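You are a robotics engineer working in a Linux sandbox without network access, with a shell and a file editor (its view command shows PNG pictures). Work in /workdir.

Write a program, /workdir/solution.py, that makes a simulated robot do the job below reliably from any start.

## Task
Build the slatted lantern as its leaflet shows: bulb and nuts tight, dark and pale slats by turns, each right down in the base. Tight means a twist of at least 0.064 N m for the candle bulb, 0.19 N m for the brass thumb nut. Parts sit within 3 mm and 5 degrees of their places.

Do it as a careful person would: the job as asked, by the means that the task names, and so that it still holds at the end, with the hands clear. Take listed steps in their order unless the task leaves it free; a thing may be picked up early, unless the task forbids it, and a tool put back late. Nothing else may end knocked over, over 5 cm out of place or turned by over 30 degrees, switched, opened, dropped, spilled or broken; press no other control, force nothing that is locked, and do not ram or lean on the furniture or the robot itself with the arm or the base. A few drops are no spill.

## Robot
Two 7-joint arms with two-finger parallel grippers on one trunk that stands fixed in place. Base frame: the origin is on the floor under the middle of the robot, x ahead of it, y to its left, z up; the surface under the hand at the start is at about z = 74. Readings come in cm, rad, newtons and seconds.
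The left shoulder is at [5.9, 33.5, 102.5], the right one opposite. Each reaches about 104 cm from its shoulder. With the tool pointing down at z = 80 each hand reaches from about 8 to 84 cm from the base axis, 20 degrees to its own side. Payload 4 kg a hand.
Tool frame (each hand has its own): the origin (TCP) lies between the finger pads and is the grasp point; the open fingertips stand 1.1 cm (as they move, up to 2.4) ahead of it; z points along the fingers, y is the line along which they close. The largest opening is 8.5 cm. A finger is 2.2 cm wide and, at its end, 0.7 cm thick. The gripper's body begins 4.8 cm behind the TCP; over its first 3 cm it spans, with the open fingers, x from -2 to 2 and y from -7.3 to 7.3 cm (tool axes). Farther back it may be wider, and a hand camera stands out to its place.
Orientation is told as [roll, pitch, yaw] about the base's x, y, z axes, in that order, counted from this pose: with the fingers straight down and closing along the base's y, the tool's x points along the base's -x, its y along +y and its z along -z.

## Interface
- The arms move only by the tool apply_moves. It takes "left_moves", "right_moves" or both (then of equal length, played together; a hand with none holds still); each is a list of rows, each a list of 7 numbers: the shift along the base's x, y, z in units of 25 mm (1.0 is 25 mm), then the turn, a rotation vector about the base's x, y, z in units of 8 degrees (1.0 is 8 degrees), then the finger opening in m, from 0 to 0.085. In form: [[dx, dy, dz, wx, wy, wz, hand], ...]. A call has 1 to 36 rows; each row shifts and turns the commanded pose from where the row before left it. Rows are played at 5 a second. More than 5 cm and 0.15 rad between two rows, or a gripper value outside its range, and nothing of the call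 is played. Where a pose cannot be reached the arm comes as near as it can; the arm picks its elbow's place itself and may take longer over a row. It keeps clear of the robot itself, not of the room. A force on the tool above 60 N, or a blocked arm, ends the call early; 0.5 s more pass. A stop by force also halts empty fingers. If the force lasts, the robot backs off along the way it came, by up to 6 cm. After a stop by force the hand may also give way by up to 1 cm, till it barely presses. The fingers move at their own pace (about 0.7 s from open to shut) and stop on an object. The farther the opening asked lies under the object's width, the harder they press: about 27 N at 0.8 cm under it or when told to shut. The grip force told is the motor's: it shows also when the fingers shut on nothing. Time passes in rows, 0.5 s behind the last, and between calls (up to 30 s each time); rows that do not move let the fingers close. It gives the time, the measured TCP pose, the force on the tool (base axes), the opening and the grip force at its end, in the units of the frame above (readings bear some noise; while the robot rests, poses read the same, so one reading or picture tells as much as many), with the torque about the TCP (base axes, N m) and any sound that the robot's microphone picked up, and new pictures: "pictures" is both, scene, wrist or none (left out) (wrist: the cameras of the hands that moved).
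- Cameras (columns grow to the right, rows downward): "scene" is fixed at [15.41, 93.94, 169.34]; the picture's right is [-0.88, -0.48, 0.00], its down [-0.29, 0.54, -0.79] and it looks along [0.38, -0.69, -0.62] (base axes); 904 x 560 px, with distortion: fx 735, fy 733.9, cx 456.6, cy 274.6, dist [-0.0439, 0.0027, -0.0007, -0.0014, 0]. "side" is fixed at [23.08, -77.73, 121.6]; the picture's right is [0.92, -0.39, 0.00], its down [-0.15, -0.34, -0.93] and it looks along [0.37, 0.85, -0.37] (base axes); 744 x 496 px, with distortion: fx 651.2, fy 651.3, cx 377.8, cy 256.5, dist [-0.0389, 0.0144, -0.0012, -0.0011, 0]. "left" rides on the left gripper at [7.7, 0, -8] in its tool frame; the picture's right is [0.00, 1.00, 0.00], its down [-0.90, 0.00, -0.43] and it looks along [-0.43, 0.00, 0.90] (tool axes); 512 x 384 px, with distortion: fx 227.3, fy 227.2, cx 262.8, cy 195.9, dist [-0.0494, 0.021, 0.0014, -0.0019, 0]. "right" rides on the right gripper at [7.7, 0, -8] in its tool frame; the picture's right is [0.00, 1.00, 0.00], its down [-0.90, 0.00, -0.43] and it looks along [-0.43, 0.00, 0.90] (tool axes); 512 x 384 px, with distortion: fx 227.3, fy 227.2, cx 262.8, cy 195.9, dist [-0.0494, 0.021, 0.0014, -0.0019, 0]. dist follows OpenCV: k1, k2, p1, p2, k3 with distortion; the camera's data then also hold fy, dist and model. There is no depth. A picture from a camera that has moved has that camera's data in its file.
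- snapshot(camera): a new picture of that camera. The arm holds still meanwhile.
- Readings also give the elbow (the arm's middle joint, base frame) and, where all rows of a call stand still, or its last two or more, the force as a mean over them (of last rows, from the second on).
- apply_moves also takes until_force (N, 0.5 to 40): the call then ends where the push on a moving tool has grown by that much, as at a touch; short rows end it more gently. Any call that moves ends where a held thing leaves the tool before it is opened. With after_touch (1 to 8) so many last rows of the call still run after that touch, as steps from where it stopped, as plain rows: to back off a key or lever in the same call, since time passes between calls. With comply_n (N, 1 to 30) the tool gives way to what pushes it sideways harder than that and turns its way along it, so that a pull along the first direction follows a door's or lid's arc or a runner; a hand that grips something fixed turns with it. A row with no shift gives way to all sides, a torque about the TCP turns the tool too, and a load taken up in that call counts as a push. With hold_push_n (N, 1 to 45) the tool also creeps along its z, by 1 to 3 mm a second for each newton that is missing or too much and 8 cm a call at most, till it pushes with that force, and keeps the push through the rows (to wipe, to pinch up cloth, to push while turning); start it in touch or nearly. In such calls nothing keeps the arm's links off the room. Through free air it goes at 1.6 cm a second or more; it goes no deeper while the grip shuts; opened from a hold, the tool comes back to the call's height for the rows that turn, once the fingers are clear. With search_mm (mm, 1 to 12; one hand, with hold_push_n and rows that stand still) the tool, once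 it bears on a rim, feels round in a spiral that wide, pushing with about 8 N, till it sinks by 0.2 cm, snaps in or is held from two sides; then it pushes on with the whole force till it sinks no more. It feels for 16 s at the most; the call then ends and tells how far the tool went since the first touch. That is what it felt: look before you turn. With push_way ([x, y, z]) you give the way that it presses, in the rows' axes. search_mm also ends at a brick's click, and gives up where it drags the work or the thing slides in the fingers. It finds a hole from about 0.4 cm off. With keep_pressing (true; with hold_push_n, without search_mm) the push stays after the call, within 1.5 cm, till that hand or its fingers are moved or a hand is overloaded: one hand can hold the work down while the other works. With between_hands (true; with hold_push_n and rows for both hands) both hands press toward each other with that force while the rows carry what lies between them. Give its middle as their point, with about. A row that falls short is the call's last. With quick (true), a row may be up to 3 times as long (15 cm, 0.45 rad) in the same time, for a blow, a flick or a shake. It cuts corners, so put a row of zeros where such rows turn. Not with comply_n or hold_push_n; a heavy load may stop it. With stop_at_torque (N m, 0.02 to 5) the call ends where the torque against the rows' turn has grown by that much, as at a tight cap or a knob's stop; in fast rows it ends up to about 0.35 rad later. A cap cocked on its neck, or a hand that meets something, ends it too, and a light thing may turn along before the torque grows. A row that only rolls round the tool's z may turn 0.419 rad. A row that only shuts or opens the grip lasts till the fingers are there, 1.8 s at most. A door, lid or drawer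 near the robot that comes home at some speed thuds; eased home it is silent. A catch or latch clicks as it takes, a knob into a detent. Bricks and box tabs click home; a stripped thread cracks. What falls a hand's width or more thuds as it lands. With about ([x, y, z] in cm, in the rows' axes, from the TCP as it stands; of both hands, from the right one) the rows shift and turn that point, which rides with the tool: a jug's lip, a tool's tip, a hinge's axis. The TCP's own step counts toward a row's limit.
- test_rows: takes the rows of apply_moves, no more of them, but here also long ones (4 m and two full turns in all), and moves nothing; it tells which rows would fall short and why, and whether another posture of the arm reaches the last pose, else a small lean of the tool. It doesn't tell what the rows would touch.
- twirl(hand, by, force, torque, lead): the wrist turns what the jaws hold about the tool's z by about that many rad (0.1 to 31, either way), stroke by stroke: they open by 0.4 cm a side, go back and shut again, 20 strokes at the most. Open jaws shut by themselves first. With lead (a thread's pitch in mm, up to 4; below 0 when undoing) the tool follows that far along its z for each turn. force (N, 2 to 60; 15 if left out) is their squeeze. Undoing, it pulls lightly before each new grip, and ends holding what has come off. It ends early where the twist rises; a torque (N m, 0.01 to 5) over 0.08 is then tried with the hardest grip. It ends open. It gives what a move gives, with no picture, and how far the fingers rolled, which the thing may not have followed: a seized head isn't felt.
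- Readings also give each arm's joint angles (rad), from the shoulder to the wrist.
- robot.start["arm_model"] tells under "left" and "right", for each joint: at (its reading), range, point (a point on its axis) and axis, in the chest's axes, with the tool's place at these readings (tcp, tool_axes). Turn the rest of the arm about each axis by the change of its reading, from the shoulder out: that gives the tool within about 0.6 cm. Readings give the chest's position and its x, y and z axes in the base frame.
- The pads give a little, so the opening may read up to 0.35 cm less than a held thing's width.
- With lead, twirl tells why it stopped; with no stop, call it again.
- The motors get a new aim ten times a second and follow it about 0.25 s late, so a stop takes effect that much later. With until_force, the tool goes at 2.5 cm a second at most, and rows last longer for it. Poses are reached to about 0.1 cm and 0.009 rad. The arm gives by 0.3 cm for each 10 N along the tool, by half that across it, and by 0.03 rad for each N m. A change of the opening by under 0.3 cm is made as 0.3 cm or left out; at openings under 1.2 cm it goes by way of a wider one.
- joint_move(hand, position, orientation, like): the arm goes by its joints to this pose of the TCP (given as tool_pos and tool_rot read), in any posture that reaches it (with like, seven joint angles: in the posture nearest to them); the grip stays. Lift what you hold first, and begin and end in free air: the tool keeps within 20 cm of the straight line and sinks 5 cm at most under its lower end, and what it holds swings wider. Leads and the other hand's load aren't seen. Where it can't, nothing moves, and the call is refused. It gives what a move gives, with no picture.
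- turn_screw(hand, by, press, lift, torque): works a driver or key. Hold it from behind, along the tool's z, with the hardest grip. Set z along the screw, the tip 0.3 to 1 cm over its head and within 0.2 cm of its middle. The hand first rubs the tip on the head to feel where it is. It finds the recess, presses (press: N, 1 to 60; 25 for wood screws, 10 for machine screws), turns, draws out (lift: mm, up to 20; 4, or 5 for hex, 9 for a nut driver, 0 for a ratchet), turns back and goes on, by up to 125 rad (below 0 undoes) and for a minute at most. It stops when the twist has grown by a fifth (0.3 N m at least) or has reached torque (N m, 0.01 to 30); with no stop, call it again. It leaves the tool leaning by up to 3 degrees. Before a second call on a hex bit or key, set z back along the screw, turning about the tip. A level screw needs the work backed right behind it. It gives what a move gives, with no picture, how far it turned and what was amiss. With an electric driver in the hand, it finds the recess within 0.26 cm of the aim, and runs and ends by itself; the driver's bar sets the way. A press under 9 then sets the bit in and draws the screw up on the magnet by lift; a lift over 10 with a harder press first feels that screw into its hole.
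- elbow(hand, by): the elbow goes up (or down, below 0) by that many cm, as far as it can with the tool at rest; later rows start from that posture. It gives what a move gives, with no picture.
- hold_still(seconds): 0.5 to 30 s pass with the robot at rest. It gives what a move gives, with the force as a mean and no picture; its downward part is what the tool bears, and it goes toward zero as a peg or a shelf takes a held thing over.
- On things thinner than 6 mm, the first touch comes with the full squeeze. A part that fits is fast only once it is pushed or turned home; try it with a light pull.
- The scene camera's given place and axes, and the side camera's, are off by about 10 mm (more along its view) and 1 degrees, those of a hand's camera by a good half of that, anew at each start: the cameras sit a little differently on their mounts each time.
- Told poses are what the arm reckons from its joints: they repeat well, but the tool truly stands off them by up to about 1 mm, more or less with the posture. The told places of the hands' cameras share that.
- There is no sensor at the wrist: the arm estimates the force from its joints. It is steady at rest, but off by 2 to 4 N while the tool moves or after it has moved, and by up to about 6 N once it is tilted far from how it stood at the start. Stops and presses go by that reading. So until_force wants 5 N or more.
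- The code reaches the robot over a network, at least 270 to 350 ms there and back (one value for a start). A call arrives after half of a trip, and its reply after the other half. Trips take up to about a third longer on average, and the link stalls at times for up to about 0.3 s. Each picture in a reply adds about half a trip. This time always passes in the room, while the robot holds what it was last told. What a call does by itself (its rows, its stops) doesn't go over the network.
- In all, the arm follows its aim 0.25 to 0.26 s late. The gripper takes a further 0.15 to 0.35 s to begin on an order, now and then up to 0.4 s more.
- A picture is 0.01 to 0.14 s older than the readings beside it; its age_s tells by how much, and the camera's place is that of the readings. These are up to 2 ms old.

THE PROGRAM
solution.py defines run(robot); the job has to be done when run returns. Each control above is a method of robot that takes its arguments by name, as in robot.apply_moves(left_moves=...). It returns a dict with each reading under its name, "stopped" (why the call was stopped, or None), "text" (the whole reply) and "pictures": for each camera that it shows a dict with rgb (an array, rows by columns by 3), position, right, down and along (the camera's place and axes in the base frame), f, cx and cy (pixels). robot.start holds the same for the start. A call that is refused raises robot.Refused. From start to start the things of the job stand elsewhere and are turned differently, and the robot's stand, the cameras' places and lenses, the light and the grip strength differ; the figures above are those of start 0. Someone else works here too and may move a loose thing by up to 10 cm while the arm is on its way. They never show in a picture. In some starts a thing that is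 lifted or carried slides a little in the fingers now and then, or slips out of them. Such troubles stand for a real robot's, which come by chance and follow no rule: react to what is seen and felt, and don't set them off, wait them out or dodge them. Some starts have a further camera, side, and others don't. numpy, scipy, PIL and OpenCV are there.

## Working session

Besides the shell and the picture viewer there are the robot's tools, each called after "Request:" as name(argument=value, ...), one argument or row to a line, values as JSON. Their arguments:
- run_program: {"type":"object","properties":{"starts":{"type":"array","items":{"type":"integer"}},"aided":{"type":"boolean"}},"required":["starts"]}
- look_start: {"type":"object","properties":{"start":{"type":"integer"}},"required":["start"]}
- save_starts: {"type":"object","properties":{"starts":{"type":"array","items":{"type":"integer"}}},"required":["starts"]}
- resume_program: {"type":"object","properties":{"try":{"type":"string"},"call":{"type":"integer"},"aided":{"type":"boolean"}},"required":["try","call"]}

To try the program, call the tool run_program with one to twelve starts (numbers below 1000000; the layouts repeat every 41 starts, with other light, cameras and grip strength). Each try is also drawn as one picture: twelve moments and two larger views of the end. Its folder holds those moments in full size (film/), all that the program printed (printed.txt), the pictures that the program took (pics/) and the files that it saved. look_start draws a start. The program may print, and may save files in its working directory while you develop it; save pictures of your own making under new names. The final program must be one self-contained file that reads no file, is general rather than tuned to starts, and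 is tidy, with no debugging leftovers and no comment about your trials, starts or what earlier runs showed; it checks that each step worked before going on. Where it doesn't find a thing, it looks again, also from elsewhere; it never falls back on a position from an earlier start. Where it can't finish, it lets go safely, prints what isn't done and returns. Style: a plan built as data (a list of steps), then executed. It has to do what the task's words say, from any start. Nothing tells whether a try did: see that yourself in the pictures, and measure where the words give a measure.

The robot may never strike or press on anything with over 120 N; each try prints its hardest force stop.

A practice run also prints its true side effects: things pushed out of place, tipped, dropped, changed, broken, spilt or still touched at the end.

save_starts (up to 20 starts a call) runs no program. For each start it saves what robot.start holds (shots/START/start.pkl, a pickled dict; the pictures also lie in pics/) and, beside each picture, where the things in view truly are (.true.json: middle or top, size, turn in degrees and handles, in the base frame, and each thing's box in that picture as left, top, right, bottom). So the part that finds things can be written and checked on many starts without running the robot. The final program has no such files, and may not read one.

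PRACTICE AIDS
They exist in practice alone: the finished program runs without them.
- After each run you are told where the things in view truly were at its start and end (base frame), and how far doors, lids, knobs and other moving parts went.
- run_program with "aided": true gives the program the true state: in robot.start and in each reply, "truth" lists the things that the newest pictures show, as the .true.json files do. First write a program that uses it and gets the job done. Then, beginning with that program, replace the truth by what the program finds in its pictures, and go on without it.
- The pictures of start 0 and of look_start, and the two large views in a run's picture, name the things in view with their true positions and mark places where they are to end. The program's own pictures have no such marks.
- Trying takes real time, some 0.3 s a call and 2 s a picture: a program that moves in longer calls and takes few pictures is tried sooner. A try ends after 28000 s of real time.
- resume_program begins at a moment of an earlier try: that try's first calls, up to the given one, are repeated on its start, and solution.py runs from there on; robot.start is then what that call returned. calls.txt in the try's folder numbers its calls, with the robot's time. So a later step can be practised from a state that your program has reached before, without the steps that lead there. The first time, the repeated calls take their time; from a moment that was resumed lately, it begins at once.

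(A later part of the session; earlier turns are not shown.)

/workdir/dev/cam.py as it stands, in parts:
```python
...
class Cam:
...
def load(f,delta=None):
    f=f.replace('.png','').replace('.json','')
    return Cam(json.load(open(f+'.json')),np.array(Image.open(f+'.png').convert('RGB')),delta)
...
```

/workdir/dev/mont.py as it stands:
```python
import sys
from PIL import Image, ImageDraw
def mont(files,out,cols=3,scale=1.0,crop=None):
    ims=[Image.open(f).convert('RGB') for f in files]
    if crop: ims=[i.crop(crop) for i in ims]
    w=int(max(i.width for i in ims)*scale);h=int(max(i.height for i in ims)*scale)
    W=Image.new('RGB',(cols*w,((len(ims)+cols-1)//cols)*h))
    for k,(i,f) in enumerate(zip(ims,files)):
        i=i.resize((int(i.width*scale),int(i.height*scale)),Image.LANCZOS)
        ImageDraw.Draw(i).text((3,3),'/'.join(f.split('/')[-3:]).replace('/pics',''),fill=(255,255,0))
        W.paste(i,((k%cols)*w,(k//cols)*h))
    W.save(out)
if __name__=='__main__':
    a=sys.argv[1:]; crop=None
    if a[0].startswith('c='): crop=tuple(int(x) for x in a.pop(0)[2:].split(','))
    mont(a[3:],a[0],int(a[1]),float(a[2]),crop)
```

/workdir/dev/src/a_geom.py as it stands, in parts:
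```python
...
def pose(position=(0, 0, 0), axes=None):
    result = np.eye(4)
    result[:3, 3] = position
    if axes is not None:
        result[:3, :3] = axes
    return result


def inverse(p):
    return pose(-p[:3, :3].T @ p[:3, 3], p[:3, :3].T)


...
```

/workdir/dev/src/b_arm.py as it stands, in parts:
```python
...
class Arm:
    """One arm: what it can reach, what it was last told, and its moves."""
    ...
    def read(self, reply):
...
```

Request:
run_program(
  starts=[4,6],
  aided=true,
)

```text
start 4: the program ran to its end; ended at 216 s after 93 calls; force stops 0; side effects: none; picture: runs/009_start4/film.png
truly, at the start (base frame, cm): brass collar middle [76.0, 17.0, 75.9], turned -90.0 degrees; opal shade middle [65.0, 20.7, 80.7], turned 115.0 degrees; top frame middle [72.5, 33.0, 76.9], turned -90.0 degrees; corner sleeve middle [58.5, 40.0, 81.7], turned -90.0 degrees; corner sleeve middle [58.5, 34.5, 81.7], turned -90.0 degrees; corner sleeve middle [58.5, 29.0, 81.7], turned -90.0 degrees; corner sleeve middle [58.5, 23.5, 81.7], turned -90.0 degrees; dark slat middle [56.0, -21.3, 84.4], turned 0.0 degrees; pale slat middle [65.0, -26.3, 84.4], turned 0.0 degrees; dark slat middle [56.0, -31.3, 84.4], turned 0.0 degrees; pale slat middle [56.0, -26.3, 84.4], turned 0.0 degrees; dark slat middle [65.0, -36.3, 84.4], turned 0.0 degrees; pale slat middle [65.0, -21.3, 84.4], turned 0.0 degrees; dark slat middle [65.0, -31.3, 84.4], turned 0.0 degrees; pale slat middle [56.0, -36.3, 84.4], turned 0.0 degrees; candle bulb middle [61.5, -13.5, 79.8], turned -90.0 degrees
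truly, at the end (base frame, cm): brass collar middle [76.0, 17.0, 75.9], turned -90.0 degrees; opal shade middle [65.0, 20.7, 80.7], turned 115.0 degrees; top frame middle [67.0, 1.0, 91.1], turned -90.0 degrees; corner sleeve middle [72.9, -4.8, 84.1], turned -127.0 degrees; corner sleeve middle [61.2, -4.8, 84.1], turned -111.0 degrees; corner sleeve middle [61.2, 6.8, 84.1], turned -98.0 degrees; corner sleeve middle [72.8, 6.8, 84.1], turned -121.0 degrees; dark slat middle [56.0, -21.3, 84.4], turned 0.0 degrees; pale slat middle [65.0, -26.3, 84.4], turned 0.0 degrees; dark slat middle [56.0, -31.3, 84.4], turned 0.0 degrees; pale slat middle [56.0, -26.3, 84.4], turned 0.0 degrees; dark slat middle [65.0, -36.3, 84.4], turned 0.0 degrees; pale slat middle [65.0, -21.3, 84.4], turned 0.0 degrees; dark slat middle [65.0, -31.3, 84.4], turned 0.0 degrees; pale slat middle [56.0, -36.3, 84.4], turned 0.0 degrees; candle bulb middle [61.5, -13.5, 79.8], turned -90.0 degrees

start 6: the program ran to its end; ended at 222 s after 93 calls; force stops 0; side effects: none; picture: runs/009_start6/film.png
truly, at the start (base frame, cm): brass collar middle [50.5, 33.5, 75.8], turned 54.0 degrees; opal shade middle [76.4, 19.2, 80.7], turned 120.0 degrees; top frame middle [72.5, 33.0, 76.9], turned -90.0 degrees; corner sleeve middle [58.5, 40.0, 81.7], turned -90.0 degrees; corner sleeve middle [58.5, 34.5, 81.7], turned -90.0 degrees; corner sleeve middle [58.5, 29.0, 81.7], turned -90.0 degrees; corner sleeve middle [58.5, 23.5, 81.7], turned -90.0 degrees; dark slat middle [56.0, -21.3, 84.4], turned 0.0 degrees; pale slat middle [65.0, -26.3, 84.4], turned 0.0 degrees; dark slat middle [56.0, -31.3, 84.4], turned 0.0 degrees; pale slat middle [56.0, -26.3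, 84.4], turned 0.0 degrees; dark slat middle [65.0, -36.3, 84.4], turned 0.0 degrees; pale slat middle [65.0, -21.3, 84.4], turned 0.0 degrees; dark slat middle [65.0, -31.3, 84.4], turned 0.0 degrees; pale slat middle [56.0, -36.3, 84.4], turned 0.0 degrees; candle bulb middle [61.5, -13.5, 79.8], turned -90.0 degrees
truly, at the end (base frame, cm): brass collar middle [50.5, 33.5, 75.7], turned 54.0 degrees; opal shade middle [76.4, 19.2, 80.7], turned 120.0 degrees; top frame middle [67.0, 1.1, 91.1], turned -90.0 degrees; corner sleeve middle [72.7, -4.8, 84.1], turned -129.0 degrees; corner sleeve middle [61.2, -4.7, 84.1], turned -110.0 degrees; corner sleeve middle [61.1, 6.9, 84.1], turned -97.0 degrees; corner sleeve middle [72.8, 6.8, 84.1], turned -122.0 degrees; dark slat middle [56.0, -21.3, 84.4], turned 0.0 degrees; pale slat middle [65.0, -26.3, 84.4], turned 0.0 degrees; dark slat middle [56.0, -31.3, 84.4], turned 0.0 degrees; pale slat middle [56.0, -26.3, 84.4], turned 0.0 degrees; dark slat middle [65.0, -36.3, 84.4], turned 0.0 degrees; pale slat middle [65.0, -21.3, 84.4], turned 0.0 degrees; dark slat middle [65.0, -31.3, 84.4], turned 0.0 degrees; pale slat middle [56.0, -36.3, 84.4], turned 0.0 degrees; candle bulb middle [61.5, -13.5, 79.8], turned -90.0 degrees
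```

```bash
cd /workdir/runs; cat 009_start4/log.txt | sed 's/the commanded pose now lies.*//; s/left joints allow[^|]*//' | cut -c1-260
```

```text
== corner sleeve real 4 (0, 0)
at pick      l t=13.9 [58.15 23.4  88.07] yaw 15 lean 20 err 0.08 0.17 f [-0.3 -1.7  0.1] tq [ 0.32 -0.06  0.12] op 3.39 sq 0.1 q [-0.43  1.8   0.64  1.99] 
gripped      l t=15.5 [58.12 23.41 88.21] yaw 15 lean 20 err 0.08 0.17 f [-0.2 -1.6 -0.5] tq [ 0.29 -0.15  0.09] op 1.51 sq 20.9 q [-0.43  1.8   0.64  2.  ] 
lifted       l t=18.4 [ 58.12  23.39 108.22] yaw 15 lean 20 err 0.09 0.13 f [-0.4 -1.3 -2.3] tq [ 0.21 -0.21  0.  ] op 1.51 sq 21.6 q [-0.61  1.42  1.17  2.33] 
hover        l t=22.3 [ 72.44   6.9  105.98] yaw -15 lean 20 err 0.06 0.34 f [-0.5 -1.5 -0.5] tq [ 0.3  -0.14 -0.11] op 1.51 sq 21.2 q [-0.67  0.69  1.38  2.8 ] 
aligned      l t=23.3 [ 72.45   6.89 105.94] yaw -15 lean 20 err 0.05 0.34 f [-0.4 -1.8 -0.7] tq [ 0.33 -0.15 -0.1 ] op 1.51 sq 22.0 q [-0.67  0.69  1.38  2.8 ] 
   miss [ 0.05 -0.02  0.  ]
down         l t=30.7 [72.46  6.88 90.61] yaw -15 lean 20 err 0.00 0.00 f [-1.6 -1.2  4.9] tq [ 0.16 -0.11  0.09] op 1.51 sq 20.6 q [-0.61  1.06  0.97  2.65] 
    above 0.07473377753814248
left         l t=35.0 [72.41  6.93 97.38] yaw -15 lean 20 err 0.29 0.28 f [-0.3 -1.7 -1.6] tq [ 0.33 -0.28  0.09] op 2.55 sq 0.1 q [-0.64  0.94  1.13  2.71] 
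   truth [([58.5, 40.0, 81.7], -90.0, 0), ([58.5, 34.5, 81.7], -90.0, 0), ([58.5, 29.0, 81.7], -90.0, 0), ([72.8, 6.8, 84.1], -121.0, 0)]
== corner sleeve real 45 (0.3, 0)
at pick      l t=43.4 [58.26 28.89 88.21] yaw 30 lean 10 err 0.38 0.48 f [-1.2 -0.2 -0.1] tq [-0.08 -0.27  0.12] op 3.44 sq 0.1 q [-0.46  1.62  0.87  2.09] 
gripped      l t=45.1 [58.25 28.9  88.22] yaw 30 lean 10 err 0.37 0.48 f [-0.9 -0.5  0.3] tq [-0.04 -0.2   0.14] op 1.51 sq 20.0 q [-0.46  1.62  0.87  2.09] 
lifted       l t=47.9 [ 58.31  28.91 107.88] yaw 30 lean 10 err 0.31 0.48 f [-0.7 -0.7 -0.5] tq [ 0.26 -0.13 -0.08] op 1.51 sq 18.9 q [-0.55  1.23  1.4   2.27] 
hover        l t=51.8 [ 60.97   6.79 105.55] yaw 15 lean 10 err 0.00 0.00 f [-0.7 -0.9  0.7] tq [ 0.2  -0.08 -0.01] op 1.51 sq 18.9 q [-0.56  0.9   1.51  2.17] 
aligned      l t=52.9 [ 61.28   6.76 106.03] yaw 15 lean 10 err 0.09 0.00 f [-1.  -0.8 -1.2] tq [ 0.03 -0.2  -0.1 ] op 1.51 sq 18.8 q [-0.56  0.87  1.53  2.19] 
   miss [-0.02  0.01  0.04]
down         l t=54.6 [ 61.29   6.77 105.49] yaw 15 lean 10 err 0.00 0.00 f [-0.1 -1.5 -0.8] tq [ 0.14 -0.21  0.02] op 1.51 sq 19.1 q [-0.56  0.89  1.52  2.18] stopped in row 3 (left hand): the force on the tool changed by as much as was asked; 
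    above 14.900229054817657
search       l t=61.1 [ 61.33   6.37 104.46] yaw 15 lean 11 err 0.00 0.00 f [-0.1 -0.1 -2.1] tq [ 0.4  -0.22  0.03] op 1.48 sq 18.8 q [-0.55  0.9   1.5   2.16] stopped in row 2 (left hand): it sank and bears again, or is held from two sides; the commanded pose
    | the left tool went since the first touch: [0.03, -0.38, -1.03] | stopped in row 2 (left hand): it sank and bears again, or is held from two sides; the commanded pose is now the measured one
down         l t=63.0 [ 61.32   6.38 104.48] yaw 15 lean 11 err 0.00 0.00 f [-0.5 -0.3 -0.5] tq [ 0.37 -0.28 -0.03] op 1.48 sq 19.0 q [-0.55  0.9   1.5   2.16] stopped in row 3 (left hand): the force on the tool changed by as much as was asked; 
    above 13.890229054817667
search       l t=74.2 [61.06  6.67 96.51] yaw 15 lean 11 err 0.00 0.00 f [ 0.8 -1.  -0.1] tq [ 0.28 -0.01  0.16] op 1.48 sq 17.7 q [-0.54  1.15  1.25  2.08] 
    | the left tool went since the first touch: [-0.23, 0.19, -5.51]
down         l t=78.5 [61.    6.66 90.54] yaw 15 lean 11 err 0.00 0.00 f [ 0.  -1.1 -0.3] tq [0.33 0.06 0.25] op 1.48 sq 18.4 q [-0.52  1.25  1.11  2.02] stopped in row 13 (left hand): the force on the tool changed by as much as was asked; 
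    above -0.04977094518233116
left         l t=82.3 [61.09  6.62 97.54] yaw 15 lean 11 err 0.11 0.06 f [ 0.6 -0.4 -0.7] tq [ 0.11 -0.08 -0.04] op 2.52 sq 0.1 q [-0.54  1.12  1.28  2.09] 
   truth [([58.5, 40.0, 81.7], -90.0, 0), ([58.5, 34.5, 81.7], -90.0, 0), ([61.2, 6.8, 84.1], -98.0, 0), ([72.9, 6.7, 84.1], -121.0, 0)]
== corner sleeve real 207 (0, 0.3)
at pick      l t=90.9 [58.15 34.38 88.14] yaw 15 lean 20 err 0.12 0.28 f [ 0.4 -0.7 -0.9] tq [0.23 0.01 0.04] op 3.39 sq 0.0 q [-0.42  1.86  0.54  2.28] 
gripped      l t=92.5 [58.16 34.39 88.18] yaw 15 lean 20 err 0.13 0.28 f [ 0.2 -0.7 -0.8] tq [ 0.23 -0.02  0.05] op 1.51 sq 20.8 q [-0.42  1.86  0.54  2.28] 
lifted       l t=95.4 [ 58.16  34.35 108.22] yaw 15 lean 20 err 0.11 0.39 f [ 0.6 -1.6 -1.2] tq [ 0.27 -0.06  0.14] op 1.51 sq 21.0 q [-0.63  1.47  1.1   2.6 ] 
hover        l t=100.8 [ 60.86  -4.88 105.94] yaw 0 lean 20 err 0.11 0.18 f [-0.8 -2.4 -1.1] tq [ 0.38 -0.4   0.21] op 1.51 sq 20.8 q [-0.59  0.85  1.41  2.21] 
aligned      l t=101.9 [ 60.71  -4.46 106.03] yaw 0 lean 20 err 0.11 0.23 f [-0.9 -2.3 -0.9] tq [ 0.45 -0.3   0.18] op 1.51 sq 20.2 q [-0.59  0.88  1.4   2.2 ] 
   miss [-0.08  0.04  0.09]
down         l t=103.7 [ 60.73  -4.5  105.5 ] yaw 0 lean 20 err 0.00 0.00 f [ 0.1 -1.3 -0.3] tq [ 0.31 -0.17  0.26] op 1.51 sq 21.0 q [-0.59  0.9   1.37  2.19] stopped in row 4 (left hand): the force on the tool changed by as much as was asked; 
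    above 14.964733777538143
search       l t=113.0 [ 60.91  -4.95 104.46] yaw 0 lean 20 err 0.00 0.00 f [-0.1 -1.5 -1.3] tq [ 0.5  -0.16 -0.05] op 1.48 sq 19.7 q [-0.58  0.9   1.36  2.18] stopped in row 2 (left hand): it sank and bears again, or is held from two sides; the commanded pose
    | the left tool went since the first touch: [0.2, -0.45, -1.0] | stopped in row 2 (left hand): it sank and bears again, or is held from two sides; the commanded pose is now the measured one
down         l t=115.0 [ 60.92  -4.94 104.42] yaw 0 lean 20 err 0.00 0.00 f [-0.9 -2.1 -2.1] tq [ 0.67 -0.39  0.04] op 1.48 sq 19.9 q [-0.58  0.91  1.36  2.18] stopped in row 3 (left hand): the force on the tool changed by as much as was asked; 
    above 13.884733777538145
search       l t=128.3 [60.96 -4.92 96.43] yaw 0 lean 20 err 0.00 0.00 f [ 0.2 -0.8  0.5] tq [ 0.29  0.09 -0.03] op 1.48 sq 19.9 q [-0.55  1.1   1.16  2.08] 
    
down         l t=132.3 [60.92 -4.9  90.48] yaw 0 lean 20 err 0.35 0.12 f [-1.2 -0.2  4.1] tq [ 0.36 -0.06  0.13] op 1.48 sq 20.4 q [-0.52  1.2   1.02  2.  ] 
    above -0.055266222461852976
left         l t=136.1 [60.88 -5.   97.72] yaw 0 lean 20 err 0.14 0.11 f [ 0.  -0.8 -1.6] tq [ 0.22 -0.13  0.16] op 2.52 sq 0.0 q [-0.55  1.07  1.19  2.1 ] 
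   truth [([58.5, 40.0, 81.7], -90.0, 0), ([61.2, -4.9, 84.1], -112.0, 0), ([61.2, 6.8, 84.1], -98.0, 0), ([72.9, 6.7, 84.1], -121.0, 0)]
== corner sleeve real 377 (0, 0)
at pick      l t=147.2 [57.98 39.73 87.99] yaw 30 lean 30 err 0.11 0.18 f [ 0.1 -2.  -0.6] tq [ 0.39 -0.1   0.14] op 3.39 sq 0.0 q [-0.11  2.    0.37  1.66] 
gripped      l t=148.8 [58.03 39.74 88.04] yaw 30 lean 30 err 0.11 0.18 f [ 0.7 -1.1 -0.7] tq [ 0.32 -0.1   0.13] op 1.51 sq 20.6 q [-0.11  2.    0.37  1.66] 
lifted       l t=152.4 [ 57.85  39.71 108.03] yaw 30 lean 30 err 0.13 0.18 f [ 0.4 -2.1 -1. ] tq [ 0.48 -0.06  0.16] op 1.51 sq 20.8 q [-0.44  1.65  0.9   2.3 ] 
hover        l t=159.4 [ 72.15  -4.55 105.9 ] yaw -15 lean 30 err 0.13 0.24 f [ 0.  -2.   0.7] tq [ 0.43 -0.06  0.39] op 1.51 sq 21.1 q [-0.6   0.76  1.18  2.58] 
aligned      l t=160.4 [ 72.25  -4.76 105.8 ] yaw -15 lean 30 err 0.09 0.24 f [-1.1 -2.8 -0.7] tq [ 0.55 -0.19  0.36] op 1.51 sq 20.7 q [-0.59  0.74  1.18  2.58] 
   miss [ 0.03 -0.12 -0.05]
down         l t=162.2 [ 72.27  -4.74 105.31] yaw -15 lean 30 err 0.00 0.00 f [ 0.6 -1.1 -0.7] tq [ 0.29 -0.1   0.22] op 1.51 sq 20.8 q [-0.59  0.76  1.16  2.57] stopped in row 4 (left hand): the force on the tool changed by as much as was asked; 
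    above 14.863732989955707
search       l t=177.4 [72.33 -4.51 97.28] yaw -15 lean 30 err 0.00 0.00 f [-0.3 -2.7 -0.1] tq [ 0.43 -0.14  0.27] op 1.48 sq 20.2 q [-0.56  0.97  0.95  2.47] 
    | the left tool went since the first touch: [0.05, 0.25, -7.14]
down         l t=181.8 [72.4  -4.5  90.34] yaw -15 lean 30 err 0.30 0.16 f [-1.  -2.7  3.8] tq [ 0.43 -0.03  0.25] op 1.48 sq 20.0 q [-0.51  1.08  0.79  2.38] 
    above -0.10626701004429151
left         l t=185.6 [72.36 -4.49 97.75] yaw -15 lean 30 err 0.06 0.00 f [ 0.7 -2.  -1.4] tq [0.39 0.06 0.16] op 2.52 sq 0.1 q [-0.56  0.96  0.96  2.48] 
   truth [([72.9, -4.8, 84.1], -127.0, 0), ([61.2, -4.8, 84.1], -111.0, 0), ([61.2, 6.8, 84.1], -98.0, 0), ([72.8, 6.8, 84.1], -121.0, 0)]
== top frame real 516 (0, 0)
at pick      l t=195.0 [72.27 38.67 78.17] yaw -0 lean 10 err 0.14 0.35 f [-0.2 -0.4 -0.2] tq [ 0.17 -0.18  0.12] op 5.32 sq 0.1 q [-0.56  1.17  0.89  2.87] 
gripped      l t=196.6 [72.27 38.67 78.18] yaw -0 lean 10 err 0.15 0.36 f [-0.6 -0.6 -0.2] tq [ 0.29 -0.15  0.1 ] op 3.47 sq 21.2 q [-0.56  1.17  0.89  2.87] 
lifted       l t=199.5 [72.3  38.64 97.61] yaw -0 lean 10 err 0.13 0.35 f [ 0.2 -1.1 -1.4] tq [ 0.26 -0.09  0.06] op 3.47 sq 21.6 q [-0.64  0.89  1.33  2.99] 
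hover        l t=204.0 [66.86  6.68 94.82] yaw -0 lean 10 err 0.12 0.30 f [-1.1 -1.5 -1.1] tq [ 0.5  -0.15  0.13] op 3.47 sq 21.2 q [-0.57  0.94  1.28  2.44] 
aligned      l t=205.0 [66.77  6.82 94.72] yaw -0 lean 10 err 0.11 0.30 f [ 0.  -0.8 -1.2] tq [ 0.38 -0.01  0.08] op 3.47 sq 21.3 q [-0.57  0.95  1.28  2.44] 
   miss [-0.01  0.07 -0.05]
down         l t=207.7 [66.83  6.78 92.37] yaw -0 lean 10 err 0.00 0.00 f [-0.3 -0.6  0.5] tq [ 0.28 -0.19  0.02] op 3.47 sq 21.4 q [-0.56  1.    1.22  2.42] stopped in row 6 (left hand): the force on the tool changed by as much as was asked; 
    above 0.004358450352981436
left         l t=211.3 [66.65  6.75 97.55] yaw -0 lean 10 err 0.18 0.11 f [-0.1 -0.2 -1.1] tq [ 0.03 -0.19 -0.11] op 4.45 sq 0.0 q [-0.58  0.9   1.35  2.46] 
   truth [([67.0, 1.0, 91.1], -90.0, 0)]
```

```bash
cd /workdir; python3 dev/mont.py v/a.png 4 0.9 runs/006_start0/pics/00[1-7]_left.png runs/006_start0/pics/00[1-7]_right.png runs/006_start19/pics/003_right.png runs/006_start22/pics/003_right.png
```

```text
Traceback (most recent call last):
  File "/workdir/dev/mont.py", line 16, in <module>
    mont(a[3:],a[0],int(a[1]),float(a[2]),crop)
    ~~~~^^^^^^^^^^^^^^^^^^^^^^^^^^^^^^^^^^^^^^^
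  File "/workdir/dev/mont.py", line 4, in mont
    ims=[Image.open(f).convert('RGB') for f in files]
         ~~~~~~~~~~^^^
FileNotFoundError: [Errno 2] No such file or directory: 'runs/006_start19/pics/003_right.png'
```

View /workdir/v/a.png

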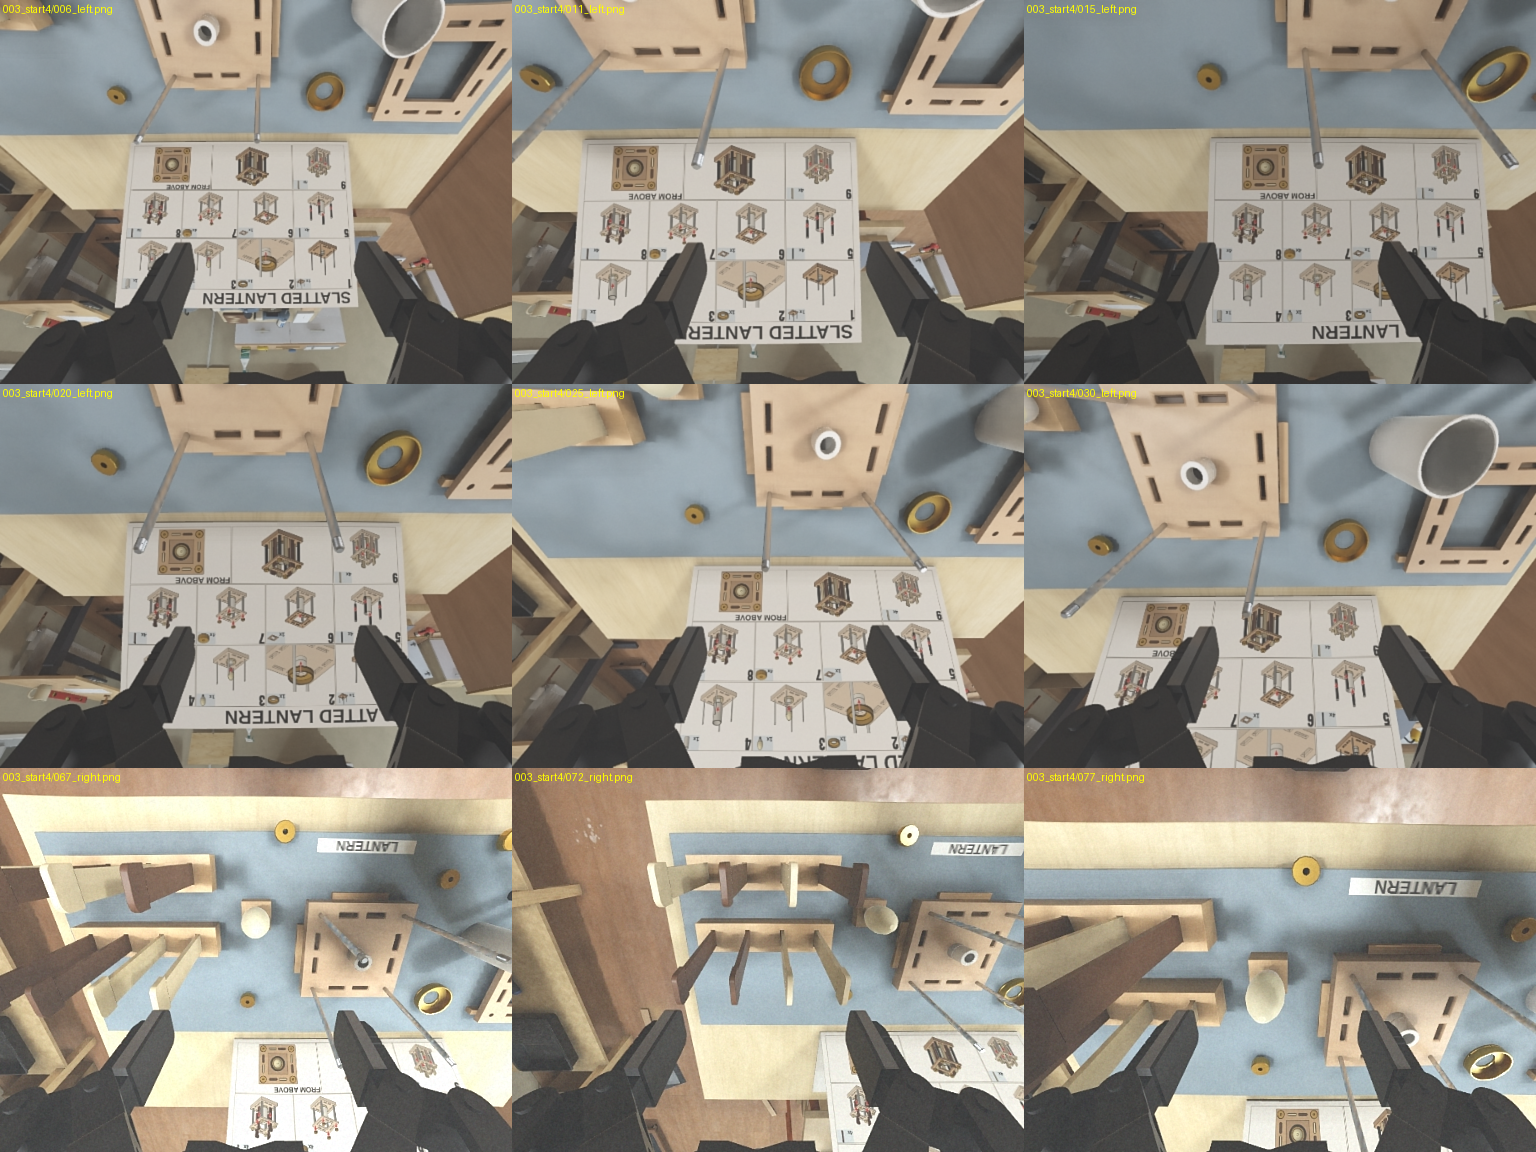

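```bash
cd /workdir; ls runs/006_start0 runs/006_start0/pics runs/006_start19/pics runs/009_start4/pics | tr '\n' ' '; df -h /workdir | tail -1
```

```text
runs/006_start0: calls.txt film film.png pics printed.txt solution.py  runs/006_start0/pics: 000_left.json 000_left.png 000_right.json 000_right.png 000_scene.json 000_scene.png 000_side.json 000_side.png 001_left.json 001_left.png 001_right.json 001_right.png 002_left.json 002_left.png 002_right.json 002_right.png 004_left.json 004_left.png 004_right.json 004_right.png 005_left.json 005_left.png 005_right.json 005_right.png 007_left.json 007_left.png 007_right.json 007_right.png 008_left.json 008_left.png 008_right.json 008_right.png 010_left.json 010_left.png 010_right.json 010_right.png  runs/006_start19/pics: 000_left.json 000_left.png 000_right.json 000_right.png 000_scene.json 000_scene.png 000_side.json 000_side.png 001_left.json 001_left.png 001_right.json 001_right.png 002_left.json 002_left.png 002_right.json 002_right.png 004_left.json 004_left.png 004_right.json 004_right.png 005_left.json 005_left.png 005_right.json 005_right.png 007_left.json 007_left.png 007_right.json 007_right.png 008_left.json 008_left.png 008_right.json 008_right.png 010_left.json 010_left.png 010_right.json 010_right.png  runs/009_start4/pics: 000_left.json 000_left.png 000_right.json 000_right.png 000_scene.json 000_scene.png 000_side.json 000_side.png 007_left.json 007_left.png 014_left.json 014_left.png 018_left.json 018_left.png 020_left.json 020_left.png 024_left.json 024_left.png 032_left.json 032_left.png 034_left.json 034_left.png 037_left.json 037_left.png 039_left.json 039_left.png 042_left.json 042_left.png 046_left.json 046_left.png 048_left.json 048_left.png 052_left.json 052_left.png 060_left.json 060_left.png 062_left.json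 062_left.png 065_left.json 065_left.png 067_left.json 067_left.png 070_left.json 070_left.png 073_left.json 073_left.png 076_left.json 076_left.png 080_left.json 080_left.png 087_left.json 087_left.png 089_left.json 089_left.png 092_left.json 092_left.png 095_left.json 095_left.png 097_left.json 097_left.png 101_left.json 101_left.png 108_left.json 108_left.png 111_left.json 111_left.png 113_left.json 113_left.png /dev/vda        252G  1.8G   80G   3% /
```

```bash
cd /workdir; python3 dev/mont.py v/a.png 4 0.9 $(ls runs/006_start0/pics/*_left.png | tail -7) $(ls runs/006_start0/pics/*_right.png | tail -7) runs/006_start19/pics/004_right.png runs/006_start22/pics/004_right.png
```

```text
(no output)
```

View /workdir/v/a.png

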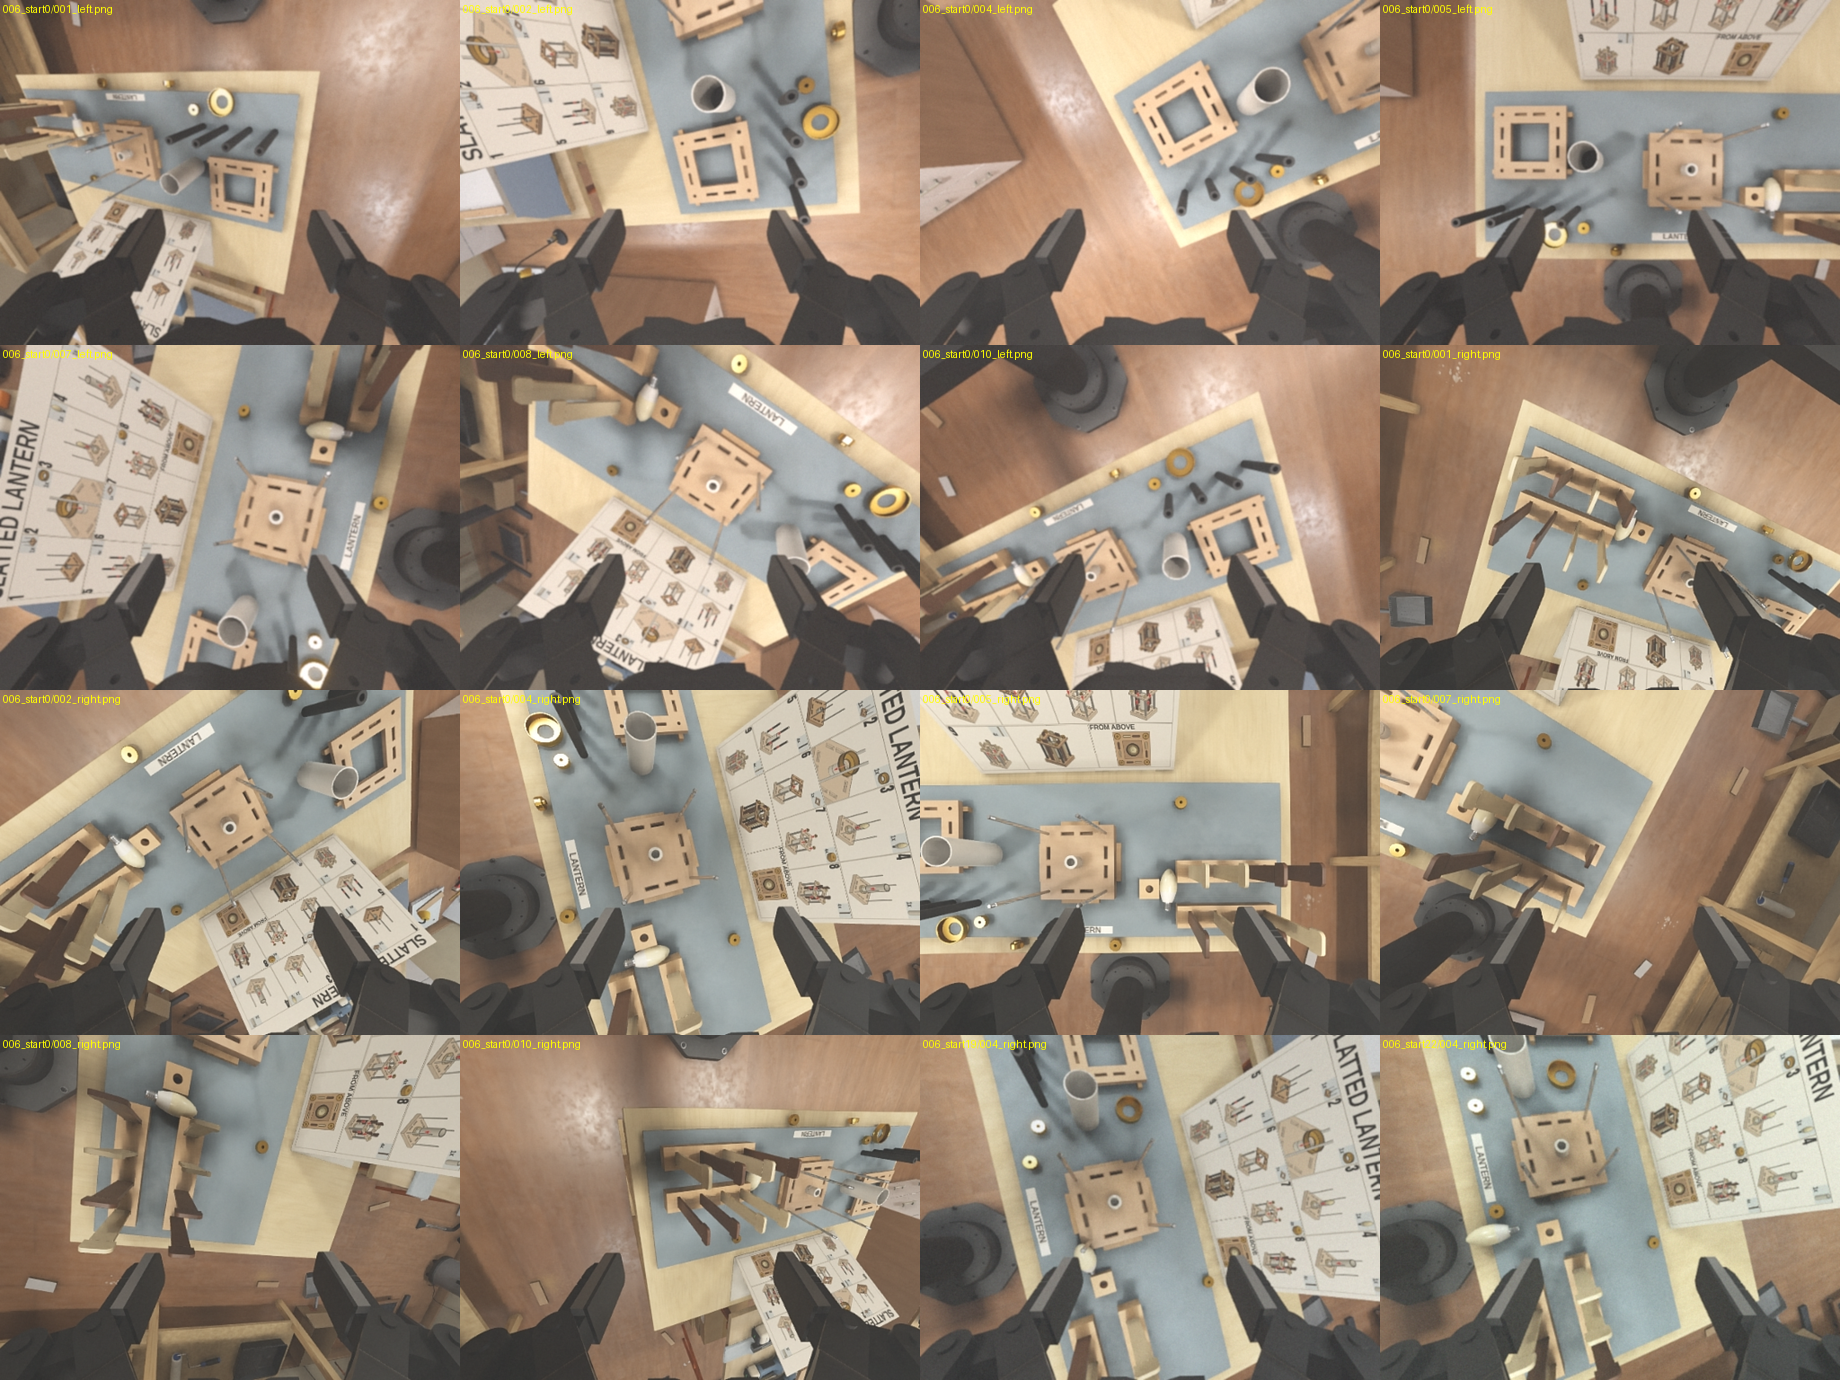

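```bash
cd /workdir/dev; python3 - <<'E'
import json,glob
for s in range(40):
    th={}
    for f in glob.glob(f'/workdir/shots/{s}/pics/*.true.json'):
        for t in json.load(open(f))['things']: th[t['name']]=t
    dy=th['top frame']['centre'][1]-33
    def d(n):
        if n not in th: return '?'
        t=th[n];c=t['centre'];return f"({c[0]:.1f},{c[1]-dy:.1f},{c[2]:.1f}) "+(f"yaw {t['yaw']:.0f} tilt {t['tilt']}" if t['tilt']>2 else '')
    print(s,f'dy {dy:.0f}','B',d('candle bulb'),'| C',d('brass collar'),'| S',d('opal shade'))
E
```

```text
0 dy 0 B (61.2,-17.3,77.0) yaw -4 tilt 98 | C (53.0,28.4,75.9)  | S (68.9,20.5,80.7) 
1 dy 0 B (64.4,-17.2,77.0) yaw 17 tilt 98 | C (51.3,28.5,75.9)  | S (65.5,20.3,80.7) 
2 dy 5 B (65.7,-15.8,77.0) yaw 173 tilt 98 | C (51.8,33.6,75.9)  | S (58.3,13.8,80.7) 
3 dy 0 B (66.2,-14.3,77.0) yaw -62 tilt 98 | C (76.0,17.0,75.9)  | S (66.5,18.3,80.7) 
4 dy 0 B (61.5,-13.5,79.8)  | C (76.0,17.0,75.9)  | S (65.0,20.7,80.7) 
5 dy 5 B (61.5,-13.5,79.8)  | C (52.0,31.1,75.9)  | S (75.9,17.9,80.7) 
6 dy 0 B (61.5,-13.5,79.8)  | C (50.5,33.5,75.8) yaw 54 tilt 23 | S (76.4,19.2,80.7) 
7 dy 0 B (59.2,-9.4,77.0) yaw -176 tilt 98 | C (76.0,17.0,75.9)  | S (68.3,16.8,80.7) 
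8 dy 0 B (65.5,-14.3,77.0) yaw 95 tilt 98 | C (71.7,19.6,75.9)  | S (51.5,35.5,80.7) 
9 dy 0 B (61.5,-13.5,79.8)  | C (73.3,16.3,75.9)  | S (62.0,15.0,80.7) 
10 dy -10 B (61.5,-13.5,79.8)  | C (66.7,18.7,75.9)  | S (53.6,29.8,80.7) 
11 dy 0 B (63.0,-16.8,79.5)  | C (76.0,17.0,75.9)  | S (52.0,18.6,80.7) 
12 dy 5 B (61.5,-13.5,79.8)  | C (70.2,17.8,75.9)  | S (62.5,16.0,80.7) 
13 dy 10 B (61.5,-13.5,79.8)  | C (71.7,20.1,75.9)  | S (53.4,33.2,80.7) 
14 dy 0 B (65.4,-14.2,77.0) yaw 88 tilt 98 | C (76.0,17.0,75.9)  | S (68.0,18.0,80.7) 
15 dy 0 B (61.5,-13.5,79.8)  | C (72.9,19.2,75.9)  | S (51.9,13.7,80.7) 
16 dy 5 B (64.9,-16.5,79.5)  | C (75.7,19.9,75.9)  | S (52.7,28.3,80.7) 
17 dy 0 B (61.5,-13.5,79.8)  | C (70.4,16.7,75.9)  | S (51.3,24.8,80.7) 
18 dy 0 B (63.1,-16.8,79.5)  | C (76.0,17.0,75.9)  | S (68.6,20.9,80.7) 
19 dy 0 B (59.7,-8.1,78.4) yaw 12 tilt 47 | C (74.9,20.0,75.9)  | S (65.8,19.4,80.7) 
20 dy 0 B (61.5,-13.5,79.8)  | C (75.7,15.1,75.9)  | S (67.7,16.1,80.7) 
21 dy -5 B (61.5,-13.5,79.8)  | C (76.0,17.0,75.9)  | S (67.5,20.1,80.7) 
22 dy 10 B (52.4,-11.4,76.9) yaw 89 tilt 83 | C (70.7,17.4,75.9)  | S (62.5,16.0,80.7) 
23 dy 0 B (64.5,-16.7,79.5)  | C (76.0,17.0,75.9)  | S (52.2,24.8,80.7) 
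24 dy 5 B (55.8,-14.2,77.0) yaw 166 tilt 98 | C (73.3,17.2,75.9)  | S (52.2,36.2,80.7) 
25 dy -5 B (61.4,-17.0,79.5)  | C (71.8,19.3,75.9)  | S (51.9,24.0,80.7) 
26 dy 5 B (66.5,-15.0,77.0) yaw 42 tilt 98 | C (73.9,16.2,75.9)  | S (51.3,40.8,80.7) 
27 dy 0 B (61.5,-13.5,79.8)  | C (69.0,19.6,75.9)  | S (51.4,25.7,80.7) 
28 dy 0 B (61.5,-13.5,79.8)  | C (73.2,15.6,75.9)  | S (52.2,33.4,80.7) 
29 dy 5 B (64.3,-17.1,77.0) yaw 6 tilt 98 | C (76.0,17.0,75.9)  | S (68.6,18.4,80.7) 
30 dy -5 B (61.5,-13.5,79.8)  | C (74.9,20.9,75.9)  | S (65.6,20.7,80.7) 
31 dy 5 B (65.4,-16.9,77.0) yaw -6 tilt 98 | C (73.5,19.4,75.9)  | S (63.5,17.9,80.7) 
32 dy 0 B (61.5,-13.5,79.8)  | C (73.1,17.8,75.9)  | S (62.5,16.0,80.7) 
33 dy -10 B (60.7,-17.2,77.0) yaw 144 tilt 98 | C (76.0,17.0,75.9)  | S (65.6,19.8,80.7) 
34 dy 0 B (65.4,-14.2,77.0) yaw 67 tilt 98 | C (76.0,17.0,75.9)  | S (68.9,16.5,80.7) 
35 dy 10 B (60.7,-17.4,77.0) yaw 178 tilt 98 | C (71.2,16.0,75.9)  | S (52.0,28.2,80.7) 
36 dy 0 B (61.5,-13.5,79.8)  | C (76.0,17.0,75.9)  | S (67.8,18.7,80.7) 
37 dy 5 B (61.5,-13.5,79.8)  | C (59.9,17.6,75.9)  | S (66.9,16.8,80.7) 
38 dy 0 B (61.5,-13.5,79.8)  | C (73.5,15.4,75.9)  | S (64.5,17.9,80.7) 
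39 dy -10 B (58.8,-17.0,77.0) yaw 119 tilt 98 | C (76.0,17.0,75.9)  | S (65.0,16.7,80.7) 
```

```bash
cd /workdir; python3 dev/mont.py v/a.png 4 0.9 $(ls runs/004_start4/pics/*_left.png | tail -n +8 | head -8) $(ls runs/004_start4/pics/*_right.png | tail -8); cd dev; python3 - <<'E'
import pickle,glob
for f in sorted(glob.glob('src/[a-b]_*.py')): exec(open(f).read())
from cam import *
np.set_printoptions(precision=4,suppress=True,linewidth=200)
M=[]
for s in range(40):
    class R: start=pickle.load(open(f'../shots/{s}/start.pkl','rb'))
    for side in ('left','right'):
        c=Cam(R.start['pictures'][side]); M.append(inverse(Arm(R,side).tool)@pose(c.p,c.R))
M=np.array(M);print(M.mean(0),M.std(0)); print(R.start['pictures']['left']['position'],R.start['pictures']['left']['down'].tolist(),R.start['left_tool_rot'])
E
```

```text
[[-0.0002 -0.9026 -0.4304  7.6921]
 [ 1.     -0.0001 -0.0001  0.0012]
 [ 0.0001 -0.4304  0.9026 -8.0502]
 [ 0.      0.      0.      1.    ]] [[0.0009 0.0004 0.0009 0.0523]
 [0.     0.0009 0.0011 0.052 ]
 [0.001  0.0009 0.0004 0.049 ]
 [0.     0.     0.     0.    ]]
[ 46.28   6.12 117.79] [0.9021, 0.0008, 0.4316] [0.0, 0.0, 0.0]
```

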